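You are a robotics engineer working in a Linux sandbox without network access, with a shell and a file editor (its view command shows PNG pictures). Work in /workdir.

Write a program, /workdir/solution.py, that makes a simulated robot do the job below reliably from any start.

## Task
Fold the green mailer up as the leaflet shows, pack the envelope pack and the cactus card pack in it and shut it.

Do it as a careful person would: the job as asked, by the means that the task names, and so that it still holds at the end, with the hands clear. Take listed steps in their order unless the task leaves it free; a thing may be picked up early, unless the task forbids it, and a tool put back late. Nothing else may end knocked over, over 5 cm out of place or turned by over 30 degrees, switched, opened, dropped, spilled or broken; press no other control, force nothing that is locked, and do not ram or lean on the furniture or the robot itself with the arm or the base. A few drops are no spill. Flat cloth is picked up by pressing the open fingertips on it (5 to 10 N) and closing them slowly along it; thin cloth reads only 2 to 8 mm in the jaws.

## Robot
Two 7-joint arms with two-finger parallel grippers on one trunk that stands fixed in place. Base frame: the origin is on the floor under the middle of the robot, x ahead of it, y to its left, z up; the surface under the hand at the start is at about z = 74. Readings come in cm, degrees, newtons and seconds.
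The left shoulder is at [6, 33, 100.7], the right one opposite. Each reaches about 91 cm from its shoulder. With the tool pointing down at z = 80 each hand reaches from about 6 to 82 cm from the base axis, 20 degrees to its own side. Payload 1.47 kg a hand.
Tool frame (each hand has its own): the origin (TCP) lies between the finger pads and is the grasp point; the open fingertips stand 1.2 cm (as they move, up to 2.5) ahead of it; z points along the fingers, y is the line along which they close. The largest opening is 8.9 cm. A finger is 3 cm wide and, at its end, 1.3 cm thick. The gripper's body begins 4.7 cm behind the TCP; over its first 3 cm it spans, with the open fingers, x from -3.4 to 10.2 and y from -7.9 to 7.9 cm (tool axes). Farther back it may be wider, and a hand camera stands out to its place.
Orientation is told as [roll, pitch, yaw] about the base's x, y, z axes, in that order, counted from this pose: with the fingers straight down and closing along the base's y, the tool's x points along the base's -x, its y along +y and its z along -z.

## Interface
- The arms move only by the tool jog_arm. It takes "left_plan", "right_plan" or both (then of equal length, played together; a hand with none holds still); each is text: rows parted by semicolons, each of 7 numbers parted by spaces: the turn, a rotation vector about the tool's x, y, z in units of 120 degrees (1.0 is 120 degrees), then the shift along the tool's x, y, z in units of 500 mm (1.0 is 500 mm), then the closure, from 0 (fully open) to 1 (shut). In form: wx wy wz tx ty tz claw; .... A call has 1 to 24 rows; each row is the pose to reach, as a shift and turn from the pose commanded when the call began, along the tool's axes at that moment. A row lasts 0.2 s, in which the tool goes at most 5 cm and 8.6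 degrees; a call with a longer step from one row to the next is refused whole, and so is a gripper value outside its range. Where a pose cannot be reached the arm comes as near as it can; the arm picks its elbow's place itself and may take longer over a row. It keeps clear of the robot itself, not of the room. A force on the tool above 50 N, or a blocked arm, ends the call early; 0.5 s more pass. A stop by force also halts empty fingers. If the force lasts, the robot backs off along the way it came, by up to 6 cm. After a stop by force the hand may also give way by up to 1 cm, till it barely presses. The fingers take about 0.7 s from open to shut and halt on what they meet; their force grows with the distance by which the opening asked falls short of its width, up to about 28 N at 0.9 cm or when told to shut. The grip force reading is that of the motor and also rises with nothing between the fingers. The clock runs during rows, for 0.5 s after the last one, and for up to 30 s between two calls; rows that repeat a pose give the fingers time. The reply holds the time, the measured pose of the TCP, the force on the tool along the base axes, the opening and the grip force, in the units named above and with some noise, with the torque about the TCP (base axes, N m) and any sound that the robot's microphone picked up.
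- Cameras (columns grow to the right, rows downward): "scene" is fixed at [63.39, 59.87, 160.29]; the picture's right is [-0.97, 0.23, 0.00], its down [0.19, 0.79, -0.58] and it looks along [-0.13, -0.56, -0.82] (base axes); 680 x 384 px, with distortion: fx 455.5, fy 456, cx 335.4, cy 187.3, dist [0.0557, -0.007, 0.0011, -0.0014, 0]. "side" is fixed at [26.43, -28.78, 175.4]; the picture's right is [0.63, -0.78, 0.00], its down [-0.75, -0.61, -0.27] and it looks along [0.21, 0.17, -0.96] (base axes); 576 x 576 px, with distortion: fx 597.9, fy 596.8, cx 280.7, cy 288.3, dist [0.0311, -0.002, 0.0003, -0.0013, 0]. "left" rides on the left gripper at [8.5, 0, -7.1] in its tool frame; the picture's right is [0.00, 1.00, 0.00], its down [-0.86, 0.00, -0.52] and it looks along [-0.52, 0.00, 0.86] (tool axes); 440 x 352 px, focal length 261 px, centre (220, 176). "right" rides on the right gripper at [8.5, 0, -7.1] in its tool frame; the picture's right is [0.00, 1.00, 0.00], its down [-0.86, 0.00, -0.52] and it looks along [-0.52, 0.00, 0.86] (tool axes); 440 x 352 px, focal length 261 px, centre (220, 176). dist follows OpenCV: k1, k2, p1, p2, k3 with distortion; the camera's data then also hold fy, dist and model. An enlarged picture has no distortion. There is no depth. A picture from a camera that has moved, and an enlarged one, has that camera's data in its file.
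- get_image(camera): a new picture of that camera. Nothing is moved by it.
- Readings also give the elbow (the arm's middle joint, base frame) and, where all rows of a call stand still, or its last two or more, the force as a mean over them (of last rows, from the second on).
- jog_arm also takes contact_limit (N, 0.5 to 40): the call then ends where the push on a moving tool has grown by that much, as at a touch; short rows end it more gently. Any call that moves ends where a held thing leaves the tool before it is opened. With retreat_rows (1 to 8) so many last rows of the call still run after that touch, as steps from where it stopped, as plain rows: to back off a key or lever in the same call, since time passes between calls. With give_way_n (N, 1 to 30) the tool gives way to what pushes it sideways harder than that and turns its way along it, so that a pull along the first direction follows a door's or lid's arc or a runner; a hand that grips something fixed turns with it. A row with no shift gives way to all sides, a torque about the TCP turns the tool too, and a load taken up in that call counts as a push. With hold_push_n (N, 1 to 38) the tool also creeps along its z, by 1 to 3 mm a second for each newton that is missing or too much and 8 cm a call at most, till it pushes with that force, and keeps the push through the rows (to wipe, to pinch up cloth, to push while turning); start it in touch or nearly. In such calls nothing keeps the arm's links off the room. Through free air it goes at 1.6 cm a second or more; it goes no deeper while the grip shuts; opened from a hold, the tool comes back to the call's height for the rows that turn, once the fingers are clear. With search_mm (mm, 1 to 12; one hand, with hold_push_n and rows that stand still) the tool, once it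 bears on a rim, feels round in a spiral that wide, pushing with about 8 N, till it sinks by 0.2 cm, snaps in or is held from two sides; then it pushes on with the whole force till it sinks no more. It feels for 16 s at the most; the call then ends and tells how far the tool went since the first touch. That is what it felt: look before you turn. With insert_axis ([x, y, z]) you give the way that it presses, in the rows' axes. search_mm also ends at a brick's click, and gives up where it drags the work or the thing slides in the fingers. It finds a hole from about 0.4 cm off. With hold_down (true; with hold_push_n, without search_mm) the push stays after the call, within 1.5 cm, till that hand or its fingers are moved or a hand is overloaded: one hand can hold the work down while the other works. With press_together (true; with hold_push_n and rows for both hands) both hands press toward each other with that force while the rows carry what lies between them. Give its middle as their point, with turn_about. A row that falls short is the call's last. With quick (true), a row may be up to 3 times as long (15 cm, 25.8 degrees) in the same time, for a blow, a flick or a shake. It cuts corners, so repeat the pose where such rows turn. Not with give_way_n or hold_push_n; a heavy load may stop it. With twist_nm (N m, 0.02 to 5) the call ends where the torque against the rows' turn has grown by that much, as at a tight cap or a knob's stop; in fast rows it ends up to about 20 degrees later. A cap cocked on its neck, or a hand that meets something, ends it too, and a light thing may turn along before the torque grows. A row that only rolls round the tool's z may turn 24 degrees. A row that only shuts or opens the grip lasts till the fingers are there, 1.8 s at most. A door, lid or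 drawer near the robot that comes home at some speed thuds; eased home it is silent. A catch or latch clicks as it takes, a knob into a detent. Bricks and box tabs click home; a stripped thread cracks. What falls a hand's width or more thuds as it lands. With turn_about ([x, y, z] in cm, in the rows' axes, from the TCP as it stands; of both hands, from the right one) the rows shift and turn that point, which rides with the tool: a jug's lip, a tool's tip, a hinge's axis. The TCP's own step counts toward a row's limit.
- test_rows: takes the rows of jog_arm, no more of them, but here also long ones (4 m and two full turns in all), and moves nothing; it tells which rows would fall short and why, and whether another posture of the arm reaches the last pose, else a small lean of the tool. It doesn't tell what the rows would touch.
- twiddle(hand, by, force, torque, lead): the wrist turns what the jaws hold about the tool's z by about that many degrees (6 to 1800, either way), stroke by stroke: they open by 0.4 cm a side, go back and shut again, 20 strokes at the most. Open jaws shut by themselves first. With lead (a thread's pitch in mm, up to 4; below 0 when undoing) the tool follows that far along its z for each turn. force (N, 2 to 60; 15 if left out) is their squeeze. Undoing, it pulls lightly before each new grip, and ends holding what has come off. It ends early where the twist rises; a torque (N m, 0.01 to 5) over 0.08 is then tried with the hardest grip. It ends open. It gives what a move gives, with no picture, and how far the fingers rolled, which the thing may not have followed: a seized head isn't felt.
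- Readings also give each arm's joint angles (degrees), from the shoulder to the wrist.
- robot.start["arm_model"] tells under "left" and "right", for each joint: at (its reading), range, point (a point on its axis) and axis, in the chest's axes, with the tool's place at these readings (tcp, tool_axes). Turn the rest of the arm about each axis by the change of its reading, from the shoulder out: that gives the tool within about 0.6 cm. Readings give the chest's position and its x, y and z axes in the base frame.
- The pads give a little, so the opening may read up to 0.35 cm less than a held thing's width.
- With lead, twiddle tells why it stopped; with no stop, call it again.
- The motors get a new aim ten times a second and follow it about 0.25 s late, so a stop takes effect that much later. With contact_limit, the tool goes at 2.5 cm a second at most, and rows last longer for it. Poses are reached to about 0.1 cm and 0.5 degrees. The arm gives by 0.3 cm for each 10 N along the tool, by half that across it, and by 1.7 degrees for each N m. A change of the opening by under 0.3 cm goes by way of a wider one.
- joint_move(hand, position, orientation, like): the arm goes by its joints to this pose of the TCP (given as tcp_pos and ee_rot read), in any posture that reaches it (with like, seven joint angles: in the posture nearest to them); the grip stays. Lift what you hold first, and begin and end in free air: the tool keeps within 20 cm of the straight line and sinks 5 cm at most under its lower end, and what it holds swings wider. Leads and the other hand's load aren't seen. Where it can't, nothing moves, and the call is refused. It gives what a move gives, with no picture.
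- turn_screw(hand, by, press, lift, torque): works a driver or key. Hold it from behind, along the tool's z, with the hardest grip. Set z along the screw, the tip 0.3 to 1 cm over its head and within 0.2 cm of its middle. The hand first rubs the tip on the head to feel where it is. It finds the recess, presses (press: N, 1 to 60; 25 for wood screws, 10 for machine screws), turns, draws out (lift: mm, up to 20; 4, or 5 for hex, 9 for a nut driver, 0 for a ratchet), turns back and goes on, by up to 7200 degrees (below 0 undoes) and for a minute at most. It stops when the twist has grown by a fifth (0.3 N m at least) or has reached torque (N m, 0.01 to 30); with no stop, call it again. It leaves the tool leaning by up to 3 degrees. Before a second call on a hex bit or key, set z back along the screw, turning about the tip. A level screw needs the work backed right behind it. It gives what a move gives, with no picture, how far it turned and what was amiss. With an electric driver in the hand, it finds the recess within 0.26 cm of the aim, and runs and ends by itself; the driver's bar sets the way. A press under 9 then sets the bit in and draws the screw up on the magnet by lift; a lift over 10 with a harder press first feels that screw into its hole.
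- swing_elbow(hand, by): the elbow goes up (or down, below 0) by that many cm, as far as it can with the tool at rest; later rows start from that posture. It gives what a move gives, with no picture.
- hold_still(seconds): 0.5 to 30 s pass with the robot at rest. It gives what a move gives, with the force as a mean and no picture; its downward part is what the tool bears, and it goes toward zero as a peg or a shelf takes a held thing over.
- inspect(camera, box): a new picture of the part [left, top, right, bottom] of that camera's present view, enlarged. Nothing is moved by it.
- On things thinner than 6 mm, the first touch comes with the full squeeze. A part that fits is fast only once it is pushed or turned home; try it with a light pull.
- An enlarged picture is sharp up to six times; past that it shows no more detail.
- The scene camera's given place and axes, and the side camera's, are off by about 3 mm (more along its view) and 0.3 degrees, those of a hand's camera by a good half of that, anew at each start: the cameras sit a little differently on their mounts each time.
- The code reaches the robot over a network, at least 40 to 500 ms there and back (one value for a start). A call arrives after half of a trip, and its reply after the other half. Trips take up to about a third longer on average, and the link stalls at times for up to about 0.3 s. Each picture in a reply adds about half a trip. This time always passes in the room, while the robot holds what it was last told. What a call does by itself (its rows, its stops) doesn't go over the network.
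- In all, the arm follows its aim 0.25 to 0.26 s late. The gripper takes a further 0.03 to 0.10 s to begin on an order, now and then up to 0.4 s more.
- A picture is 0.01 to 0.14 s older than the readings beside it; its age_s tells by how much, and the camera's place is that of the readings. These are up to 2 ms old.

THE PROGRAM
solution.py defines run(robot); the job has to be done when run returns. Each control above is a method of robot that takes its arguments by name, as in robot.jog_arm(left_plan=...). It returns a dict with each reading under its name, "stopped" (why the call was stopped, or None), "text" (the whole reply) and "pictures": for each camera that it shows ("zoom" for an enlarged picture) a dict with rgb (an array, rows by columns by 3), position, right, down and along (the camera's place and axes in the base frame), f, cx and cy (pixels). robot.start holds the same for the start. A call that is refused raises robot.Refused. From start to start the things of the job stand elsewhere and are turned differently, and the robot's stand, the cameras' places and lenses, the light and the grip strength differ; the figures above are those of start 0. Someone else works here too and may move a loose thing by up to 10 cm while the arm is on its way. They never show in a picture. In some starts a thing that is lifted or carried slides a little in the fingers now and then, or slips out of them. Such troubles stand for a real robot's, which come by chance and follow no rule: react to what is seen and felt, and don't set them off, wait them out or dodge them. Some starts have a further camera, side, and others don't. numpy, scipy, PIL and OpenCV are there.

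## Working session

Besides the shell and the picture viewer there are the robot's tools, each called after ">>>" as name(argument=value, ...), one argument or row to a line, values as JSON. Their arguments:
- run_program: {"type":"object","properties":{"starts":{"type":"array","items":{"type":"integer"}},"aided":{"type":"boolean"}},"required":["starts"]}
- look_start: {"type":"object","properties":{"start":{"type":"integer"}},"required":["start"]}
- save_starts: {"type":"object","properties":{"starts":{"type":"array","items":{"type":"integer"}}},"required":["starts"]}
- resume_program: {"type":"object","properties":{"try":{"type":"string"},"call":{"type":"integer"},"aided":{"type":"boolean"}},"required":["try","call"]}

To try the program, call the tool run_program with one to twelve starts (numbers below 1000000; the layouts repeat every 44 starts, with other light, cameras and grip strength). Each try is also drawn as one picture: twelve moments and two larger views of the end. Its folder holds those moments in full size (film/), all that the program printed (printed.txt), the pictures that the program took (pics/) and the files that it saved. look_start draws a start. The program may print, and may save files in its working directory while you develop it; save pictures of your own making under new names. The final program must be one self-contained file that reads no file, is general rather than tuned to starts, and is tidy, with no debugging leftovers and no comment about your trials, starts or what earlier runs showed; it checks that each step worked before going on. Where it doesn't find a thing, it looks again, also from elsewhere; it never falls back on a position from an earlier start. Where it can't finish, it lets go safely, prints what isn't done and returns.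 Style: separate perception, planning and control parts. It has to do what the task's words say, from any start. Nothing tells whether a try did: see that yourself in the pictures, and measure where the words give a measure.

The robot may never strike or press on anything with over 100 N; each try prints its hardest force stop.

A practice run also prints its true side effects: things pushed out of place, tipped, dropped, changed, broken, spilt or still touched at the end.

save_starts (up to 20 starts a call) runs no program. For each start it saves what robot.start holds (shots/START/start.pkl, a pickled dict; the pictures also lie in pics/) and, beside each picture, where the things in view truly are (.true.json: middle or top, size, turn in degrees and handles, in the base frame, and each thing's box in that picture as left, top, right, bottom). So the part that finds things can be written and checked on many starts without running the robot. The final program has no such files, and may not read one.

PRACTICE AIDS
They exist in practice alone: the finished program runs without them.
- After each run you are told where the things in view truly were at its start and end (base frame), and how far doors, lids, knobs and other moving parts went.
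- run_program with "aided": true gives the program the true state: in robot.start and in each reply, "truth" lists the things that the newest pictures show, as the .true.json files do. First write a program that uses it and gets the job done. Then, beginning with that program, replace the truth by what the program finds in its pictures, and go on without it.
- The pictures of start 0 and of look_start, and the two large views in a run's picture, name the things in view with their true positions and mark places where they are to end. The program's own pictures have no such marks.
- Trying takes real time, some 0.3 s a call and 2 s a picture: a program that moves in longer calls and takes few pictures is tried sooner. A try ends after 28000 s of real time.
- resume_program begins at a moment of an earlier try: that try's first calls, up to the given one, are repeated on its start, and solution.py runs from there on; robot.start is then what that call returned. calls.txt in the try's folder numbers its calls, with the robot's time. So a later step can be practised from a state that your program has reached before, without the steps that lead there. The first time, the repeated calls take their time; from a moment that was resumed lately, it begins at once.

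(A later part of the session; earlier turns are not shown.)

>>> run_program(
  starts=[3,4,12,14,8,10,6,16],
  aided=true,
)

```text
start 3: the program ran to its end; ended at 484 s after 263 calls; force stops 4, the hardest at 50 N; side effects: none; picture: runs/048_start3/film.png
truly, at the start (base frame, cm): green mailer middle [60.2, 31.1, 74.2], turned -116.0 degrees; envelope pack middle [47.6, -1.7, 74.8], turned 79.0 degrees; green mailer inside top [60.5, 30.9, 74.3], turned -116.0 degrees; cactus card pack middle [57.2, -13.8, 74.9], turned -152.0 degrees; green mailer front wall middle [52.2, 34.9, 74.2], turned to 0.1 degrees (shut 90.0, open 0.0); green mailer right inner wall middle [52.1, 14.4, 74.1], turned to 0.1 degrees (shut 90.0, open 0.0); green mailer left front ear middle [57.4, 45.1, 74.3], turned to -0.0 degrees (shut 90.0, open 0.0); green mailer right front ear middle [47.4, 24.6, 74.1], turned to 0.7 degrees (shut 90.0, open 0.0); green mailer right wall top middle [53.5, 17.3, 74.1], turned to 0.2 degrees (shut 90.0, open 0.0); green mailer left outer wall middle [65.5, 41.9, 74.2], turned to -1.2 degrees (shut 90.0, open 0.0); green mailer right outer wall middle [54.9, 20.2, 74.1], turned to 0.5 degrees (shut 90.0, open 0.0); green mailer right back ear middle [63.0, 17.0, 74.1], turned to 0.6 degrees (shut 90.0, open 0.0); green mailer left wall top middle [66.9, 44.8, 74.2], turned to -0.2 degrees (shut 90.0, open 0.0); green mailer left inner wall middle [68.3, 47.7, 74.2], turned to -0.0 degrees (shut 90.0, open 0.0); mailer leaflet middle [82.3, -6.9, 87.3], turned -98.0 degrees; green mailer back wall middle [68.1, 27.2, 74.2], turned to -0.0 degrees (shut 90.0, open 0.0)
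truly, at the end (base frame, cm): green mailer middle [71.7, 39.0, 74.3], turned -157.0 degrees; envelope pack middle [45.9, -26.9, 74.8], turned 90.0 degrees; green mailer inside top [71.9, 38.7, 74.4], turned -157.0 degrees; cactus card pack middle [58.9, -26.7, 74.9], turned -90.0 degrees; green mailer right inner wall middle [54.6, 31.9, 74.1], turned to 0.2 degrees (shut 90.0, open 0.0); green mailer right wall top middle [57.6, 33.2, 74.1], turned to 0.1 degrees (shut 90.0, open 0.0); green mailer right front ear middle [57.8, 42.7, 74.1], turned to 1.2 degrees (shut 90.0, open 0.0); green mailer right outer wall middle [60.6, 34.4, 74.1], turned to 0.7 degrees (shut 90.0, open 0.0)
truly, parts that move: green mailer front wall turns from 90 (shut) to 0 (open) degrees: 0.1 at the start, 0.1 to 0.1 on the way, 0.1 at the end; green mailer right inner wall turns from 90 (shut) to 0 (open) degrees: 0.1 at the start, 0.1 to 0.1 on the way, 0.1 at the end; green mailer left front ear turns from 90 (shut) to 0 (open) degrees: -0 at the start, -0 to -0 on the way, -0 at the end; green mailer right front ear turns from 90 (shut) to 0 (open) degrees: 0.7 at the start, 0.7 to 0.7 on the way, 0.7 at the end; green mailer right wall top turns from 90 (shut) to 0 (open) degrees: 0.2 at the start, 0.2 to 0.2 on the way, 0.2 at the end; green mailer left outer wall turns from 90 (shut) to 0 (open) degrees: -1.2 at the start, -1.2 to -1.2 on the way, -1.2 at the end; green mailer right outer wall turns from 90 (shut) to 0 (open) degrees: 0.5 at the start, 0.5 to 0.5 on the way, 0.5 at the end; green mailer right back ear turns from 90 (shut) to 0 (open) degrees: 0.6 at the start, 0.6 to 0.6 on the way, 0.6 at the end
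arm was stopped: stopped in row 4 (left hand): the force on the tool passed its limit at 50 N (the readings are from after the stop) (hand on the other arm); the commanded pose is now the measured one

start 4: the program ran to its end; ended at 964 s after 343 calls; force stops 0; side effects: none; picture: runs/048_start4/film.png
truly, at the start (base frame, cm): green mailer middle [52.6, 8.0, 74.2], turned -119.0 degrees; envelope pack middle [54.9, -24.9, 74.8], turned -127.0 degrees; green mailer inside top [53.0, 7.8, 74.3], turned -119.0 degrees; cactus card pack middle [33.4, -19.6, 74.9], turned 130.0 degrees; mailer leaflet middle [73.4, -16.8, 87.3], turned -91.0 degrees; green mailer front wall middle [44.9, 12.2, 74.1], turned to 0.0 degrees (shut 90.0, open 0.0); green mailer right front ear middle [39.5, 2.1, 74.1], turned to -0.0 degrees (shut 90.0, open 0.0); green mailer left front ear middle [50.5, 22.2, 74.1], turned to -0.0 degrees (shut 90.0, open 0.0); green mailer right outer wall middle [46.8, -2.6, 74.2], turned to -0.0 degrees (shut 90.0, open 0.0); green mailer left outer wall middle [58.4, 18.6, 74.2], turned to -0.0 degrees (shut 90.0, open 0.0); green mailer right wall top middle [45.3, -5.5, 74.2], turned to -0.0 degrees (shut 90.0, open 0.0); green mailer back wall middle [60.4, 3.7, 74.3], turned to -0.0 degrees (shut 90.0, open 0.0); green mailer left wall top middle [60.0, 21.4, 74.2], turned to -0.0 degrees (shut 90.0, open 0.0); green mailer right inner wall middle [43.7, -8.3, 74.2], turned to -0.0 degrees (shut 90.0, open 0.0); green mailer right back ear middle [54.8, -6.2, 74.3], turned to -0.0 degrees (shut 90.0, open 0.0); green mailer right lid wing middle [63.2, -9.8, 74.3], turned to 0.5 degrees (shut 90.0, open 0.0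)
truly, at the end (base frame, cm): green mailer middle [44.9, 9.7, 74.2], turned -121.0 degrees; envelope pack middle [43.7, -26.5, 74.8], turned -91.0 degrees; green mailer inside top [45.3, 9.5, 74.3], turned -121.0 degrees; cactus card pack middle [30.6, -26.7, 74.9], turned 90.0 degrees; green mailer left front ear middle [43.3, 24.0, 74.1], turned to 0.1 degrees (shut 90.0, open 0.0); green mailer left inner wall middle [54.4, 25.6, 74.2], turned to -0.0 degrees (shut 90.0, open 0.0); green mailer front wall middle [37.3, 14.3, 74.1], turned to 0.6 degrees (shut 90.0, open 0.0); green mailer left wall top middle [52.8, 22.9, 74.2], turned to -0.0 degrees (shut 90.0, open 0.0); green mailer left outer wall middle [51.1, 20.1, 74.2], turned to 0.0 degrees (shut 90.0, open 0.0); tea towel middle [45.5, -64.8, 74.1]
truly, parts that move: green mailer front wall turns from 90 (shut) to 0 (open) degrees: 0 at the start, 0 to 0 on the way, 0 at the end; green mailer right front ear turns from 90 (shut) to 0 (open) degrees: -0 at the start, -0 to -0 on the way, 0 at the end; green mailer left front ear turns from 90 (shut) to 0 (open) degrees: -0 at the start, -0 to -0 on the way, 0 at the end; green mailer right outer wall turns from 90 (shut) to 0 (open) degrees: -0 at the start, -0 to -0 on the way, 0 at the end; green mailer left outer wall turns from 90 (shut) to 0 (open) degrees: -0 at the start, -0 to -0 on the way, 0 at the end; green mailer right wall top turns from 90 (shut) to 0 (open) degrees: -0 at the start, -0 to -0 on the way, -0 at the end; green mailer back wall turns from 90 (shut) to 0 (open) degrees: -0 at the start, -0 to -0 on the way, -0 at the end; green mailer left wall top turns from 90 (shut) to 0 (open) degrees: -0 at the start, -0 to -0 on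 the way, -0 at the end
Not done from laying out the blank on: the left arm was stopped: out of reach

start 12: the program ran to its end; ended at 3355 s after 1880 calls; force stops 2, the hardest at 50 N; side effects: none; picture: runs/048_start12/film.png
truly, at the start (base frame, cm): green mailer middle [57.0, 29.0, 74.2], turned -119.0 degrees; envelope pack middle [63.5, -4.6, 74.8], turned -167.0 degrees; green mailer inside top [57.3, 28.8, 74.3], turned -119.0 degrees; cactus card pack middle [60.5, -16.9, 74.9], turned 134.0 degrees; green mailer front wall middle [49.2, 33.3, 74.2], turned to -0.0 degrees (shut 90.0, open 0.0); green mailer right front ear middle [43.8, 23.2, 74.1], turned to 0.3 degrees (shut 90.0, open 0.0); green mailer left front ear middle [54.8, 43.2, 74.4], turned to -0.0 degrees (shut 90.0, open 0.0); green mailer right outer wall middle [51.1, 18.4, 74.1], turned to 0.7 degrees (shut 90.0, open 0.0); green mailer right wall top middle [49.6, 15.6, 74.1], turned to -0.0 degrees (shut 90.0, open 0.0); green mailer right inner wall middle [48.1, 12.8, 74.1], turned to -0.0 degrees (shut 90.0, open 0.0); green mailer left outer wall middle [62.8, 39.6, 74.3], turned to -0.1 degrees (shut 90.0, open 0.0); green mailer left wall top middle [64.3, 42.5, 74.4], turned to -0.0 degrees (shut 90.0, open 0.0); green mailer back wall middle [64.7, 24.8, 74.2], turned to 0.1 degrees (shut 90.0, open 0.0); green mailer right back ear middle [59.1, 14.8, 74.1], turned to 1.0 degrees (shut 90.0, open 0.0); green mailer left inner wall middle [65.8, 45.3, 74.4], turned to -0.0 degrees (shut 90.0, open 0.0); green mailer left back ear middle [70.1, 34.9, 74.3], turned to -0.0 degrees (shut 90.0, open 0.0)
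truly, at the end (base frame, cm): green mailer middle [78.3, 46.8, 74.2], turned 164.0 degrees; envelope pack middle [64.0, -26.1, 74.8], turned -90.0 degrees; green mailer inside top [78.2, 46.4, 74.3], turned 164.0 degrees; cactus card pack middle [50.9, -26.5, 74.9], turned 90.0 degrees; green mailer right lid wing middle [63.3, 32.7, 74.3], turned to 0.3 degrees (shut 90.0, open 0.0); green mailer right inner wall middle [60.5, 52.0, 74.1], turned to -0.1 degrees (shut 90.0, open 0.0); green mailer right back ear middle [64.9, 41.7, 74.2], turned to 0.6 degrees (shut 90.0, open 0.0); green mailer right wall top middle [63.6, 51.1, 74.1], turned to 0.1 degrees (shut 90.0, open 0.0)
truly, parts that move: green mailer front wall turns from 90 (shut) to 0 (open) degrees: -0 at the start, -0 to -0 on the way, -0 at the end; green mailer right front ear turns from 90 (shut) to 0 (open) degrees: 0.3 at the start, 0.3 to 0.3 on the way, 0.3 at the end; green mailer left front ear turns from 90 (shut) to 0 (open) degrees: -0 at the start, -0 to -0 on the way, -0 at the end; green mailer right outer wall turns from 90 (shut) to 0 (open) degrees: 0.7 at the start, 0.7 to 0.7 on the way, 0.7 at the end; green mailer right wall top turns from 90 (shut) to 0 (open) degrees: -0 at the start, -0 to -0 on the way, -0 at the end; green mailer right inner wall turns from 90 (shut) to 0 (open) degrees: -0 at the start, -0 to -0 on the way, -0 at the end; green mailer left outer wall turns from 90 (shut) to 0 (open) degrees: -0.1 at the start, -0.1 to -0.1 on the way, -0.1 at the end; green mailer left wall top turns from 90 (shut) to 0 (open) degrees: -0 at the start, -0 to -0 on the way, -0 at the end
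Not done from laying out the blank on: the left arm was stopped: out of reach

start 14: the program ran to its end; ended at 4717 s after 2449 calls; force stops 11, the hardest at 61 N; side effects: none; picture: runs/048_start14/film.png
truly, at the start (base frame, cm): green mailer middle [49.9, 33.8, 74.2], turned -6.0 degrees; envelope pack middle [57.4, 2.7, 74.8], turned -12.0 degrees; green mailer inside top [49.9, 34.2, 74.3], turned -6.0 degrees; cactus card pack middle [41.2, -7.0, 74.9], turned -114.0 degrees; green mailer left wall top middle [34.7, 35.5, 74.1], turned to 0.0 degrees (shut 90.0, open 0.0); green mailer left outer wall middle [37.9, 35.1, 74.1], turned to 0.2 degrees (shut 90.0, open 0.0); green mailer left inner wall middle [31.5, 35.8, 74.1], turned to 0.0 degrees (shut 90.0, open 0.0); green mailer left back ear middle [39.5, 43.7, 74.1], turned to -0.0 degrees (shut 90.0, open 0.0); green mailer left front ear middle [37.6, 26.4, 74.1], turned to 0.1 degrees (shut 90.0, open 0.0); green mailer front wall middle [48.9, 25.0, 74.1], turned to 0.0 degrees (shut 90.0, open 0.0); mailer leaflet middle [77.0, 8.9, 87.3], turned -88.0 degrees; green mailer back wall middle [50.9, 42.6, 74.2], turned to -0.3 degrees (shut 90.0, open 0.0); green mailer left lid wing middle [41.4, 52.6, 74.1], turned to 0.2 degrees (shut 90.0, open 0.0); green mailer right front ear middle [60.3, 23.9, 74.2], turned to -0.0 degrees (shut 90.0, open 0.0); green mailer lid middle [51.8, 51.3, 74.1], turned to -0.1 degrees (shut 90.0, open 0.0); green mailer right outer wall middle [61.9, 32.5, 74.3], turned to 0.9 degrees (shut 90.0, open 0.0)
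truly, at the end (base frame, cm): green mailer middle [58.1, 49.7, 74.3], turned -70.0 degrees; envelope pack middle [48.6, -24.3, 74.8], turned -90.0 degrees; green mailer inside top [58.5, 49.9, 74.4], turned -70.0 degrees; cactus card pack middle [35.7, -24.1, 74.9], turned -90.0 degrees; green mailer front wall middle [49.8, 46.7, 74.1], turned to 1.4 degrees (shut 90.0, open 0.0); tea towel middle [50.5, -44.8, 74.1]; green mailer right front ear middle [53.9, 36.0, 74.1], turned to 0.4 degrees (shut 90.0, open 0.0); green mailer left front ear middle [46.0, 57.5, 74.1], turned to 0.4 degrees (shut 90.0, open 0.0); green mailer right outer wall middle [62.3, 38.4, 74.4], turned to 1.2 degrees (shut 90.0, open 0.0); green mailer right wall top middle [63.4, 35.4, 74.4], turned to -0.2 degrees (shut 90.0, open 0.0); green mailer left outer wall middle [53.9, 61.1, 74.2], turned to -0.8 degrees (shut 90.0, open 0.0); green mailer right inner wall middle [64.5, 32.4, 74.5], turned to -0.4 degrees (shut 90.0, open 0.0)
truly, parts that move: green mailer left wall top turns from 90 (shut) to 0 (open) degrees: 0 at the start, 0 to 0 on the way, 0 at the end; green mailer left outer wall turns from 90 (shut) to 0 (open) degrees: 0.2 at the start, 0.2 to 0.2 on the way, 0.2 at the end; green mailer left inner wall turns from 90 (shut) to 0 (open) degrees: 0 at the start, 0 to 0 on the way, 0 at the end; green mailer left back ear turns from 90 (shut) to 0 (open) degrees: -0 at the start, -0 to 0.1 on the way, 0.1 at the end; green mailer left front ear turns from 90 (shut) to 0 (open) degrees: 0.1 at the start, 0.1 to 0.1 on the way, 0.1 at the end; green mailer front wall turns from 90 (shut) to 0 (open) degrees: 0 at the start, 0 to 0.2 on the way, 0.2 at the end; green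 mailer back wall turns from 90 (shut) to 0 (open) degrees: -0.3 at the start, -0.3 to -0.3 on the way, -0.3 at the end; green mailer left lid wing turns from 90 (shut) to 0 (open) degrees: 0.2 at the start, 0.2 to 0.2 on the way, 0.2 at the end
arm was stopped: stopped in row 4 (left hand): the force on the tool passed its limit at 61 N (the readings are from after the stop) (hand on the other arm); the commanded pose is now the measured one

start 8: the program ran to its end; ended at 585 s after 330 calls; force stops 0; side effects: none; picture: runs/048_start8/film.png
truly, at the start (base frame, cm): green mailer middle [62.2, 20.2, 74.1], turned -79.0 degrees; envelope pack middle [70.1, -18.9, 74.8], turned -143.0 degrees; green mailer inside top [62.6, 20.3, 74.2], turned -79.0 degrees; cactus card pack middle [57.6, -24.2, 74.9], turned -114.0 degrees; green mailer front wall middle [53.5, 18.6, 74.1], turned to 0.0 degrees (shut 90.0, open 0.0); green mailer left front ear middle [51.5, 29.8, 74.1], turned to -0.0 degrees (shut 90.0, open 0.0); tea towel middle [60.5, -54.8, 74.1]; green mailer right front ear middle [55.8, 7.4, 74.1], turned to -0.0 degrees (shut 90.0, open 0.0); green mailer left outer wall middle [59.9, 32.1, 74.1], turned to -0.0 degrees (shut 90.0, open 0.0); green mailer left wall top middle [59.3, 35.3, 74.1], turned to 0.0 degrees (shut 90.0, open 0.0); green mailer left inner wall middle [58.7, 38.4, 74.1], turned to 0.0 degrees (shut 90.0, open 0.0); green mailer right outer wall middle [64.4, 8.3, 74.1], turned to -0.0 degrees (shut 90.0, open 0.0); green mailer right wall top middle [65.0, 5.1, 74.1], turned to 0.0 degrees (shut 90.0, open 0.0); green mailer back wall middle [70.9, 21.9, 74.1], turned to -0.0 degrees (shut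 90.0, open 0.0); green mailer left back ear middle [68.6, 33.1, 74.1], turned to 0.0 degrees (shut 90.0, open 0.0); green mailer right inner wall middle [65.6, 2.0, 74.1], turned to 0.0 degrees (shut 90.0, open 0.0)
truly, at the end (base frame, cm): green mailer middle [38.0, -7.5, 79.5], turned -52.0 degrees; envelope pack middle [59.1, -26.4, 74.8], turned -91.0 degrees; green mailer inside top [38.2, -7.4, 79.2], turned -52.0 degrees; cactus card pack middle [46.1, -26.6, 74.9], turned -90.0 degrees; green mailer right front ear middle [45.0, -13.8, 84.3], turned to 80.0 degrees (shut 90.0, open 0.0); green mailer front wall middle [38.3, -7.3, 86.5], turned to 80.4 degrees (shut 90.0, open 0.0); green mailer right outer wall middle [46.5, -14.8, 80.4], turned to 51.1 degrees (shut 90.0, open 0.0); green mailer right wall top middle [49.6, -14.8, 81.3], turned to 31.0 degrees (shut 90.0, open 0.0); green mailer right inner wall middle [49.0, -11.9, 81.9], turned to 73.6 degrees (shut 90.0, open 0.0); green mailer left inner wall middle [27.6, 7.7, 80.0], turned to 0.5 degrees (shut 90.0, open 0.0); green mailer right back ear middle [47.7, -12.0, 76.8], turned to 74.8 degrees (shut 90.0, open 0.0); green mailer left wall top middle [29.2, 4.9, 79.8], turned to 0.6 degrees (shut 90.0, open 0.0); green mailer left front ear middle [33.3, 0.9, 84.3], turned to 75.0 degrees (shut 90.0, open 0.0); green mailer left lid wing middle [42.5, 9.4, 74.5], turned to 1.2 degrees (shut 90.0, open 0.0); green mailer left outer wall middle [30.8, 2.2, 79.7], turned to 7.9 degrees (shut 90.0, open 0.0); tea towel middle [60.5, -54.8, 74.1]
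truly, parts that move: green mailer front wall turns from 90 (shut) to 0 (open) degrees: 0 at the start, 0 to 0 on the way, 0 at the end; green mailer left front ear turns from 90 (shut) to 0 (open) degrees: -0 at the start, -0 to -0 on the way, 0 at the end; green mailer right front ear turns from 90 (shut) to 0 (open) degrees: -0 at the start, -0 to -0 on the way, 0 at the end; green mailer left outer wall turns from 90 (shut) to 0 (open) degrees: -0 at the start, -0 to -0 on the way, 0 at the end; green mailer left wall top turns from 90 (shut) to 0 (open) degrees: 0 at the start, 0 to 0 on the way, -0 at the end; green mailer left inner wall turns from 90 (shut) to 0 (open) degrees: 0 at the start, 0 to 0 on the way, 0 at the end; green mailer right outer wall turns from 90 (shut) to 0 (open) degrees: -0 at the start, -0 to -0 on the way, 0 at the end; green mailer right wall top turns from 90 (shut) to 0 (open) degrees: 0 at the start, 0 to 0 on the way, -0 at the end
Not done from rolling the right wall on: the mailer doesn't look as it should

start 10: the program ran to its end; ended at 735 s after 439 calls; force stops 0; side effects: none; picture: runs/048_start10/film.png
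truly, at the start (base frame, cm): green mailer middle [43.7, 13.9, 74.1], turned -79.0 degrees; envelope pack middle [49.0, -15.3, 74.8], turned -35.0 degrees; green mailer inside top [44.1, 14.0, 74.2], turned -79.0 degrees; cactus card pack middle [37.1, -19.8, 74.9], turned -63.0 degrees; mailer leaflet middle [73.9, -19.0, 87.3], turned -90.0 degrees; green mailer front wall middle [35.1, 12.1, 74.1], turned to 0.0 degrees (shut 90.0, open 0.0); green mailer right inner wall middle [47.4, -4.3, 74.1], turned to 0.0 degrees (shut 90.0, open 0.0); green mailer left front ear middle [32.9, 23.4, 74.1], turned to -0.0 degrees (shut 90.0, open 0.0); green mailer right front ear middle [37.5, 0.9, 74.1], turned to -0.0 degrees (shut 90.0, open 0.0); green mailer left outer wall middle [41.3, 25.7, 74.1], turned to -0.0 degrees (shut 90.0, open 0.0); green mailer right outer wall middle [46.1, 2.0, 74.1], turned to -0.0 degrees (shut 90.0, open 0.0); green mailer right wall top middle [46.8, -1.1, 74.1], turned to 0.0 degrees (shut 90.0, open 0.0); green mailer back wall middle [52.4, 15.6, 74.1], turned to -0.0 degrees (shut 90.0, open 0.0); green mailer left wall top middle [40.6, 28.9, 74.1], turned to 0.0 degrees (shut 90.0, open 0.0); green mailer left back ear middle [49.9, 26.8, 74.1], turned to 0.0 degrees (shut 90.0, open 0.0); green mailer left inner wall middle [40.0, 32.0, 74.1], turned to 0.0 degrees (shut 90.0, open 0.0)
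truly, at the end (base frame, cm): green mailer middle [50.6, 3.5, 74.1], turned -87.0 degrees; envelope pack middle [50.8, 3.2, 75.0], turned 5.0 degrees; green mailer inside top [51.0, 3.5, 74.2], turned -87.0 degrees; cactus card pack middle [51.0, 3.1, 76.7], turned 6.0 degrees; green mailer left wall top middle [50.1, 12.3, 80.1], turned to 87.1 degrees (shut 90.0, open 0.0); tea towel middle [45.5, -59.8, 74.1]; green mailer left front ear middle [46.6, 12.2, 77.2], turned to 89.5 degrees (shut 90.0, open 0.0); green mailer left outer wall middle [50.1, 12.6, 77.1], turned to 89.5 degrees (shut 90.0, open 0.0); green mailer left inner wall middle [50.2, 12.1, 77.2], turned to 92.2 degrees (shut 90.0, open 0.0); green mailer left lid wing middle [50.7, 11.2, 77.7], turned to 103.2 degrees (shut 90.0, open 0.0); green mailer left back ear middle [53.6, 12.5, 77.1], turned to 89.5 degrees (shut 90.0, open 0.0); green mailer right wall top middle [51.0, -5.4, 80.1], turned to 90.1 degrees (shut 90.0, open 0.0); green mailer right front ear middle [47.5, -5.6, 77.2], turned to 89.5 degrees (shut 90.0, open 0.0)
truly, parts that move: green mailer front wall turns from 90 (shut) to 0 (open) degrees: 0 at the start, 0 to 0 on the way, -0 at the end; green mailer right inner wall turns from 90 (shut) to 0 (open) degrees: 0 at the start, 0 to 0 on the way, 0 at the end; green mailer left front ear turns from 90 (shut) to 0 (open) degrees: -0 at the start, -0 to -0 on the way, -0 at the end; green mailer right front ear turns from 90 (shut) to 0 (open) degrees: -0 at the start, -0 to -0 on the way, -0 at the end; green mailer left outer wall turns from 90 (shut) to 0 (open) degrees: -0 at the start, -0 to -0 on the way, 0 at the end; green mailer right outer wall turns from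 90 (shut) to 0 (open) degrees: -0 at the start, -0 to -0 on the way, 0 at the end; green mailer right wall top turns from 90 (shut) to 0 (open) degrees: 0 at the start, 0 to 0 on the way, -0 at the end; green mailer back wall turns from 90 (shut) to 0 (open) degrees: -0 at the start, -0 to -0 on the way, -0 at the end
The mailer is folded, packed and shut.

start 6: the program ran to its end; ended at 677 s after 369 calls; force stops 0; side effects: none; picture: runs/048_start6/film.png
truly, at the start (base frame, cm): green mailer middle [47.8, 14.5, 74.1], turned -88.0 degrees; envelope pack middle [54.3, -16.0, 74.8], turned -169.0 degrees; green mailer inside top [48.2, 14.5, 74.2], turned -88.0 degrees; cactus card pack middle [60.9, -26.8, 74.9], turned 49.0 degrees; green mailer front wall middle [38.9, 14.2, 74.1], turned to 0.0 degrees (shut 90.0, open 0.0); green mailer left front ear middle [38.7, 25.6, 74.1], turned to -0.0 degrees (shut 90.0, open 0.0); green mailer left outer wall middle [47.3, 26.6, 74.1], turned to -0.0 degrees (shut 90.0, open 0.0); green mailer back wall middle [56.6, 14.8, 74.1], turned to -0.0 degrees (shut 90.0, open 0.0); green mailer right front ear middle [39.5, 2.7, 74.1], turned to -0.0 degrees (shut 90.0, open 0.0); green mailer right outer wall middle [48.2, 2.4, 74.1], turned to -0.0 degrees (shut 90.0, open 0.0); green mailer left wall top middle [47.2, 29.8, 74.1], turned to 0.0 degrees (shut 90.0, open 0.0); green mailer right wall top middle [48.3, -0.8, 74.1], turned to 0.0 degrees (shut 90.0, open 0.0); green mailer left back ear middle [56.0, 26.2, 74.1], turned to 0.0 degrees (shut 90.0, open 0.0); green mailer right back ear middle [56.8, 3.4, 74.1], turned to 0.0 degrees (shut 90.0, open 0.0); green mailer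 left inner wall middle [47.1, 33.0, 74.1], turned to 0.0 degrees (shut 90.0, open 0.0); green mailer right inner wall middle [48.4, -4.0, 74.1], turned to 0.0 degrees (shut 90.0, open 0.0)
truly, at the end (base frame, cm): green mailer middle [49.7, 3.9, 74.1], turned -88.0 degrees; envelope pack middle [50.2, 4.2, 75.0], turned 1.0 degrees; green mailer inside top [50.1, 4.0, 74.2], turned -88.0 degrees; cactus card pack middle [49.9, 3.8, 76.7], turned -179.0 degrees; green mailer left wall top middle [49.4, 12.8, 80.1], turned to 87.8 degrees (shut 90.0, open 0.0); green mailer left front ear middle [45.8, 12.7, 77.2], turned to 89.5 degrees (shut 90.0, open 0.0); green mailer left outer wall middle [49.4, 13.0, 77.1], turned to 89.5 degrees (shut 90.0, open 0.0); green mailer left inner wall middle [49.4, 12.5, 77.2], turned to 91.5 degrees (shut 90.0, open 0.0); green mailer left lid wing middle [49.9, 11.7, 77.7], turned to 103.2 degrees (shut 90.0, open 0.0); green mailer left back ear middle [52.9, 13.0, 77.1], turned to 89.5 degrees (shut 90.0, open 0.0); tea towel middle [60.5, -54.8, 74.1]; green mailer right wall top middle [50.1, -4.9, 80.1], turned to 88.6 degrees (shut 90.0, open 0.0)
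truly, parts that move: green mailer front wall turns from 90 (shut) to 0 (open) degrees: 0 at the start, 0 to 0 on the way, 0 at the end; green mailer left front ear turns from 90 (shut) to 0 (open) degrees: -0 at the start, -0 to -0 on the way, -0 at the end; green mailer left outer wall turns from 90 (shut) to 0 (open) degrees: -0 at the start, -0 to -0 on the way, -0 at the end; green mailer back wall turns from 90 (shut) to 0 (open) degrees: -0 at the start, -0 to -0 on the way, -0 at the end; green mailer right front ear turns from 90 (shut) to 0 (open) degrees: -0 at the start, -0 to -0 on the way, -0 at the end; green mailer right outer wall turns from 90 (shut) to 0 (open) degrees: -0 at the start, -0 to -0 on the way, 0 at the end; green mailer left wall top turns from 90 (shut) to 0 (open) degrees: 0 at the start, 0 to 0 on the way, 0 at the end; green mailer right wall top turns from 90 (shut) to 0 (open) degrees: 0 at the start, 0 to 0 on the way, -0 at the end
The mailer is folded, packed and shut.

start 16: the program ran to its end; ended at 4240 s after 2031 calls; force stops 3, the hardest at 56 N; side effects: none; picture: runs/048_start16/film.png
truly, at the start (base frame, cm): green mailer middle [52.5, 29.4, 74.2], turned -122.0 degrees; envelope pack middle [53.9, -5.7, 74.8], turned 61.0 degrees; green mailer inside top [52.8, 29.2, 74.3], turned -122.0 degrees; cactus card pack middle [47.0, -18.1, 74.9], turned -33.0 degrees; green mailer right inner wall middle [42.7, 13.7, 74.1], turned to 0.0 degrees (shut 90.0, open 0.0); green mailer right front ear middle [39.1, 24.3, 74.1], turned to 0.9 degrees (shut 90.0, open 0.0); green mailer right outer wall middle [46.1, 19.2, 74.1], turned to 0.9 degrees (shut 90.0, open 0.0); green mailer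 right wall top middle [44.4, 16.4, 74.1], turned to 0.0 degrees (shut 90.0, open 0.0); green mailer right back ear middle [53.8, 15.1, 74.1], turned to 0.8 degrees (shut 90.0, open 0.0); green mailer front wall middle [45.0, 34.1, 74.2], turned to 0.1 degrees (shut 90.0, open 0.0); green mailer right lid wing middle [62.0, 11.1, 74.2], turned to 0.2 degrees (shut 90.0, open 0.0); mailer leaflet middle [77.4, -8.0, 87.3], turned -99.0 degrees; green mailer back wall middle [60.0, 24.8, 74.2], turned to 0.0 degrees (shut 90.0, open 0.0); green mailer left front ear middle [51.1, 43.7, 74.4], turned to -0.0 degrees (shut 90.0, open 0.0); green mailer left outer wall middle [58.9, 39.7, 74.3], turned to -1.4 degrees (shut 90.0, open 0.0); green mailer lid middle [67.4, 20.2, 74.3], turned to 0.6 degrees (shut 90.0, open 0.0)
truly, at the end (base frame, cm): green mailer middle [51.4, 3.6, 74.1], turned -85.0 degrees; envelope pack middle [51.8, 3.8, 75.0], turned -178.0 degrees; green mailer inside top [51.8, 3.6, 74.2], turned -85.0 degrees; cactus card pack middle [51.7, 3.7, 76.7], turned 3.0 degrees; green mailer left wall top middle [50.7, 12.4, 80.1], turned to 86.6 degrees (shut 90.0, open 0.0); green mailer left front ear middle [47.3, 12.1, 77.1], turned to 89.5 degrees (shut 90.0, open 0.0); green mailer left outer wall middle [50.7, 12.6, 77.1], turned to 89.5 degrees (shut 90.0, open 0.0); tea towel middle [55.5, -54.8, 74.1]; green mailer left inner wall middle [50.7, 12.1, 77.2], turned to 92.7 degrees (shut 90.0, open 0.0); green mailer left lid wing middle [51.3, 11.3, 77.7], turned to 103.2 degrees (shut 90.0, open 0.0); green mailer left back ear middle [54.2, 12.7, 77.1], turned to 89.5 degrees (shut 90.0, open 0.0)
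truly, parts that move: green mailer right inner wall turns from 90 (shut) to 0 (open) degrees: 0 at the start, 0 to 0 on the way, 0 at the end; green mailer right front ear turns from 90 (shut) to 0 (open) degrees: 0.9 at the start, 0.9 to 0.9 on the way, 0.9 at the end; green mailer right outer wall turns from 90 (shut) to 0 (open) degrees: 0.9 at the start, 0.9 to 0.9 on the way, 0.9 at the end; green mailer right wall top turns from 90 (shut) to 0 (open) degrees: 0 at the start, 0 to 0 on the way, 0 at the end; green mailer right back ear turns from 90 (shut) to 0 (open) degrees: 0.8 at the start, 0.8 to 0.8 on the way, 0.8 at the end; green mailer front wall turns from 90 (shut) to 0 (open) degrees: 0.1 at the start, 0.1 to 0.1 on the way, 0.1 at the end; green mailer right lid wing turns from 90 (shut) to 0 (open) degrees: 0.2 at the start, 0.2 to 0.2 on the way, 0.2 at the end; green mailer back wall turns from 90 (shut) to 0 (open) degrees: 0 at the start, 0 to 0 on the way, 0 at the end
The mailer is folded, packed and shut.
```

```bash
cd /workdir; for s in 3 12; do echo == $s; sed -n '/#### 2/,$p' runs/048_start$s/log.txt | grep "\* stand\|\* pinch\|!!!!\|limit\|reach" | sed 's/  \* stand err([^)]*)/S/; s/  \* pinch/   P/; s/hold //' | cut -c1-150 | awk '/^S/{printf "\n%s", $0; next} {printf " %s", $0}' | cut -c1-260 | head -12; done
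```

```text
== 3

S 82.2,-7.1|-98    P way 157 depth 8.7 mid -19.0 [51.5 23.4 74. ]
S 77.2,-1.6|-98    P way 152 depth 8.4 mid -19.0 [46.4 31.3 74. ]
S 83.7,-1.8|-88    P way 162 depth 9.6 mid -19.4 [48.6 25.2 74. ]
S 77.5,-3.6|-98    P way 152 depth 9.9 mid -19.3 [47.5 29.1 74. ]
S 76.3,-2.5|-100    P way 150 depth 10.1 mid -19.4 [48.6 31.1 74. ]
S 81.9,-3.8|-93    P way 157 depth 12.4 mid -19.5 [69.5 17.9 74. ]
S 75.6,-3.7|-101    P way 149 depth 13.4 mid -19.4 [67.1 18.9 74. ] 196 371s push_stan:1173 L(10.8,18.8,8.4)w2.1q13,38,1,83,-0,60,58 stopped in row 4 (left hand): the force on the tool passed its limit at 50 N (the rea !!!! both:796 < go:799 < fly:852 < push_s
S 75.8,-3.9|-102    P way 148 depth 14.7 mid -19.3 [67.8 18.6 74. ] 215 405s push_stan:1173 L(9.8,18.8,6.1)w0.0F(0,0,2)q11,41,1,82,2,54,55 stopped in row 4 (left hand): the force on the tool passed its limit at 50 N (t !!!! both:796 < go:799 < fly:852 < push_s
S 75.6,-3.9|-102    P way 148 depth 14.2 mid -19.2 [68.  18.3 74. ] 234 437s push_stan:1173 L(11.2,18.6,9.9)w0.0q14,38,-1,80,1,62,58 stopped in row 4 (right hand): the force on the tool passed its limit at 50 N (the re !!!! both:796 < go:799 < fly:852 < push_s
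S 75.7,-3.7|-102    P way 148 depth 14.0 mid -19.0 [67.9 18.5 74. ] 253 466s push_stan:1173 L(9.7,18.3,6.1)w0.0q12,42,0,81,2,55,56 stopped in row 4 (left hand): the force on the tool passed its limit at 50 N (the readi !!!! both:796 < go:799 < fly:852 < push_s
== 12

S 86.7,-2.2|-87    P way 168 depth 7.5 mid -16.4 [50.  19.4 74. ]
S 81.1,2.6|-86    P way 174 depth 7.8 mid -16.2 [48.  20.3 74. ]
S 85.3,2.1|-85    P way 170 depth 5.7 mid -16.7 [48.1 22.6 74. ]
S 83.2,3.9|-83    P way 167 depth 5.5 mid -16.6 [48.3 24.8 74. ]
S 80.6,1.5|-87    P way 168 depth 5.7 mid -16.7 [48.3 22.5 74. ]
S 85.9,0.3|-86    P way 174 depth 3.1 mid -18.6 [48.3 20.9 74. ]
S 83.3,1.3|-86    P way 174 depth 3.2 mid -18.3 [48.4 21.3 74. ]
S 82.3,0.2|-87    P way 163 depth 3.3 mid -18.3 [48.6 25.4 74. ]
S 85.7,-0.1|-86    P way 169 depth 2.3 mid -19.3 [48.4 23.3 74. ]
S 83.3,1.1|-88    P way 162 depth 2.5 mid -19.1 [48.3 27.9 74. ]
S 83.0,1.3|-88    P way 162 depth 2.6 mid -19.1 [48.1 28.2 74. ]
```

```bash
cd /workdir && for s in 4 14 16; do echo; echo == $s; sed -n '/#### 2/,/#### 3/p' runs/048_start$s/log.txt | grep "\* stand\|\* pinch\|!!!!" | sed 's/  \* stand err([^)]*)/S/; s/  \* pinch/   P/; s/hold //' | cut -c1-100 | awk '/^S/{printf "\n%s", $0; next} {printf " %s", $0}' | cut -c1-170 | head -13; done; echo; sed -n '/#### 2/,$p' runs/048_start3/log.txt | grep push_stan | head -40 | awk 'NR%3==1' | cut -c1-150
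```

```text
== 4

S 73.2,-16.9|-91    P way 164 depth 17.4 mid -12.0 [39.1  2.  74. ]
S 65.2,-13.3|-95    P way 160 depth 17.3 mid -11.9 [33.4  8.2 74. ]
S 70.7,-14.0|-91    P way -176 depth 14.8 mid -12.9 [36.5 -3.  74. ]
S 70.0,-13.5|-89    P way -174 depth 14.8 mid -13.1 [34.9 -3.2 74. ]
S 69.7,-13.4|-89    P way -174 depth 14.8 mid -13.0 [34.6 -3.5 74. ]
S 69.7,-13.4|-88    P way -173 depth 14.7 mid -13.0 [35.2 -3.6 74. ]
S 69.5,-13.3|-88    P way -173 depth 14.7 mid -13.0 [34.1 -3.8 74. ]
S 69.5,-14.5|-87    P way -172 depth 14.7 mid -13.0 [34.8 -5.5 74. ]
S 67.5,-16.2|-91    P way -176 depth 14.7 mid -13.0 [32.9 -4.8 74. ] !!!! both:796 < go:799 < fly:852 < push_stand:1173 < lay_out_blank:1141 Failed('the left arm was sto
S 67.5,-16.3|-91    P way -176 depth 14.7 mid -13.0 [32.6 -5.3 74. ] !!!! both:796 < go:799 < fly:852 < push_stand:1173 < lay_out_blank:1141 Failed('the left arm was sto
S 67.6,-16.3|-91    P way -176 depth 14.7 mid -13.0 [32.8 -5.2 74. ] !!!! both:796 < go:799 < fly:852 < push_stand:1173 < lay_out_blank:1141 Failed('the left arm was sto
S 67.6,-16.2|-90    P way -175 depth 14.8 mid -13.1 [32.8 -5.1 74. ] !!!! both:796 < go:799 < fly:852 < push_stand:1173 < lay_out_blank:1141 Failed('the left arm was sto

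== 14

S 77.1,8.9|-89    P way -179 depth 4.1 mid -19.5 [40.2 27.4 74. ]
S 72.1,10.9|-88    P way -178 depth 4.0 mid -19.3 [34.9 28.9 74. ]
S 72.2,10.8|-88    P way -178 depth 4.0 mid -19.4 [35.  28.7 74. ]
S 72.1,10.9|-88    P way -173 depth 4.1 mid -19.5 [35.2 26.4 74. ]
S 72.3,10.8|-88    P way -178 depth 4.0 mid -19.5 [35.  28.8 74. ]
S 72.1,11.0|-88    P way -173 depth 4.1 mid -19.4 [35.1 26.3 74. ]
S 72.0,10.9|-88    P way -178 depth 4.0 mid -19.3 [34.7 28.8 74. ]
S 74.7,9.2|-90    P way 175 depth 2.7 mid -19.3 [38.1 30.7 74. ]
S 72.4,10.4|-91    P way 179 depth 2.6 mid -19.3 [36.2 30.  74. ]
S 72.4,10.3|-91    P way 179 depth 2.7 mid -19.3 [35.8 29.8 74. ]
S 72.3,10.4|-91    P way 179 depth 2.6 mid -19.5 [36.1 29.8 74. ]
S 72.2,10.4|-91    P way 179 depth 2.5 mid -19.4 [36.1 30.3 74. ]

== 16

S 77.8,-8.0|-99    P way 161 depth 6.3 mid -18.3 [45.6 20.3 74. ]
S 73.6,-2.7|-97    P way 168 depth 6.5 mid -18.4 [40.1 22.  74. ]
S 76.1,-4.9|-99    P way 171 depth 5.4 mid -18.3 [42.8 19.1 74. ]
S 74.5,-3.8|-96    P way 169 depth 5.7 mid -18.3 [40.2 20.  74. ]
S 72.7,-5.5|-97    P way 163 depth 6.1 mid -18.3 [40.  21.6 74. ]
S 75.5,-7.1|-102    P way 163 depth 4.8 mid -18.5 [44.5 20.6 74. ]
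S 72.7,-3.6|-98    P way 162 depth 5.0 mid -18.3 [40.3 24.1 74. ]
S 75.2,-6.1|-102    P way 163 depth 3.3 mid -18.5 [43.3 22.5 74. ]
S 73.6,-4.5|-99    P way 161 depth 3.6 mid -18.6 [41.7 24.6 74. ]
S 73.5,-4.1|-99    P way 161 depth 3.9 mid -18.6 [41.1 24.6 74. ]
S 73.6,-4.1|-99    P way 161 depth 4.4 mid -18.5 [41.5 24.5 74. ]
S 73.1,-4.0|-98    P way 157 depth 4.6 mid -18.5 [41.8 26.2 74. ]

64 94s push_stan:1171 R(10.1,19.1,21.0)w7.4 ML(77.4,-1.5,87.3|-98) 
74 111s push_stan:1179 L(11.6,-6.2,0.1)w0.0F(5,-9,33) R(8.7,20.9,2.0)w0.0 
77 116s push_stan:1179 L(11.7,-6.1,0.1)w0.0F(2,-1,32) R(8.7,21.4,2.2)w0.0F(3,-14,5) 
80 120s push_stan:1179 L(11.8,-6.1,0.2)w0.0F(-0,8,33) R(8.6,21.5,2.2)w0.0F(5,-24,7) ML(79.4,-1.5,87.3|-97) 
83 138s push_stan:1184 L(11.9,-6.1,0.2)w0.0F(-1,12,32) R(8.3,21.9,2.2)w0.0F(5,-21,7) ML(80.5,-1.7,87.3|-95) 
86 149s push_stan:1179 L(11.8,-6.3,0.2)w0.0F(-1,13,33) R(8.4,22.0,2.3)w0.0F(5,-21,7) 
89 161s push_stan:1179 L(11.9,-6.4,0.2)w0.0F(-1,14,33) R(8.5,22.1,2.3)w0.0F(6,-22,7) 
92 172s push_stan:1179 L(11.9,-6.8,0.2)w0.0F(-1,14,32) R(8.5,22.7,2.5)w0.0F(6,-20,9) 
95 184s push_stan:1185 L(12.1,-7.1,0.1)w0.0F(-1,12,35) R(10.8,21.1,1.9)w0.0 
136 248s push_stan:1171 R(9.2,19.7,20.5)w0.0 GM(65.8,40.3,74.3|-146/1) ML(76.5,-2.7,87.3|-100) 
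145 262s push_stan:1175 L(20.3,-2.0,0.0)w0.0F(11,-7,33) ML(77.0,-2.7,87.3|-99) 
148 268s push_stan:1179 L(20.2,-1.9,0.2)w0.0F(6,-4,32) R(7.9,21.0,2.3)w0.0F(5,-7,4) ML(77.6,-2.6,87.3|-99) 
151 273s push_stan:1179 L(20.3,-1.8,0.1)w0.0F(-1,4,32) R(8.0,21.1,2.2)w0.0F(11,-18,7) GM(67.9,40.1,74.3|-148/1) 
154 284s push_stan:1184 L(20.2,-2.0,0.1)w0.0F(-4,9,33) R(7.7,21.3,2.3)w0.0F(13,-19,9) GM(68.5,39.7,74.4|-148/2) ML(79.6,-3.0,87.3|-97) 
```

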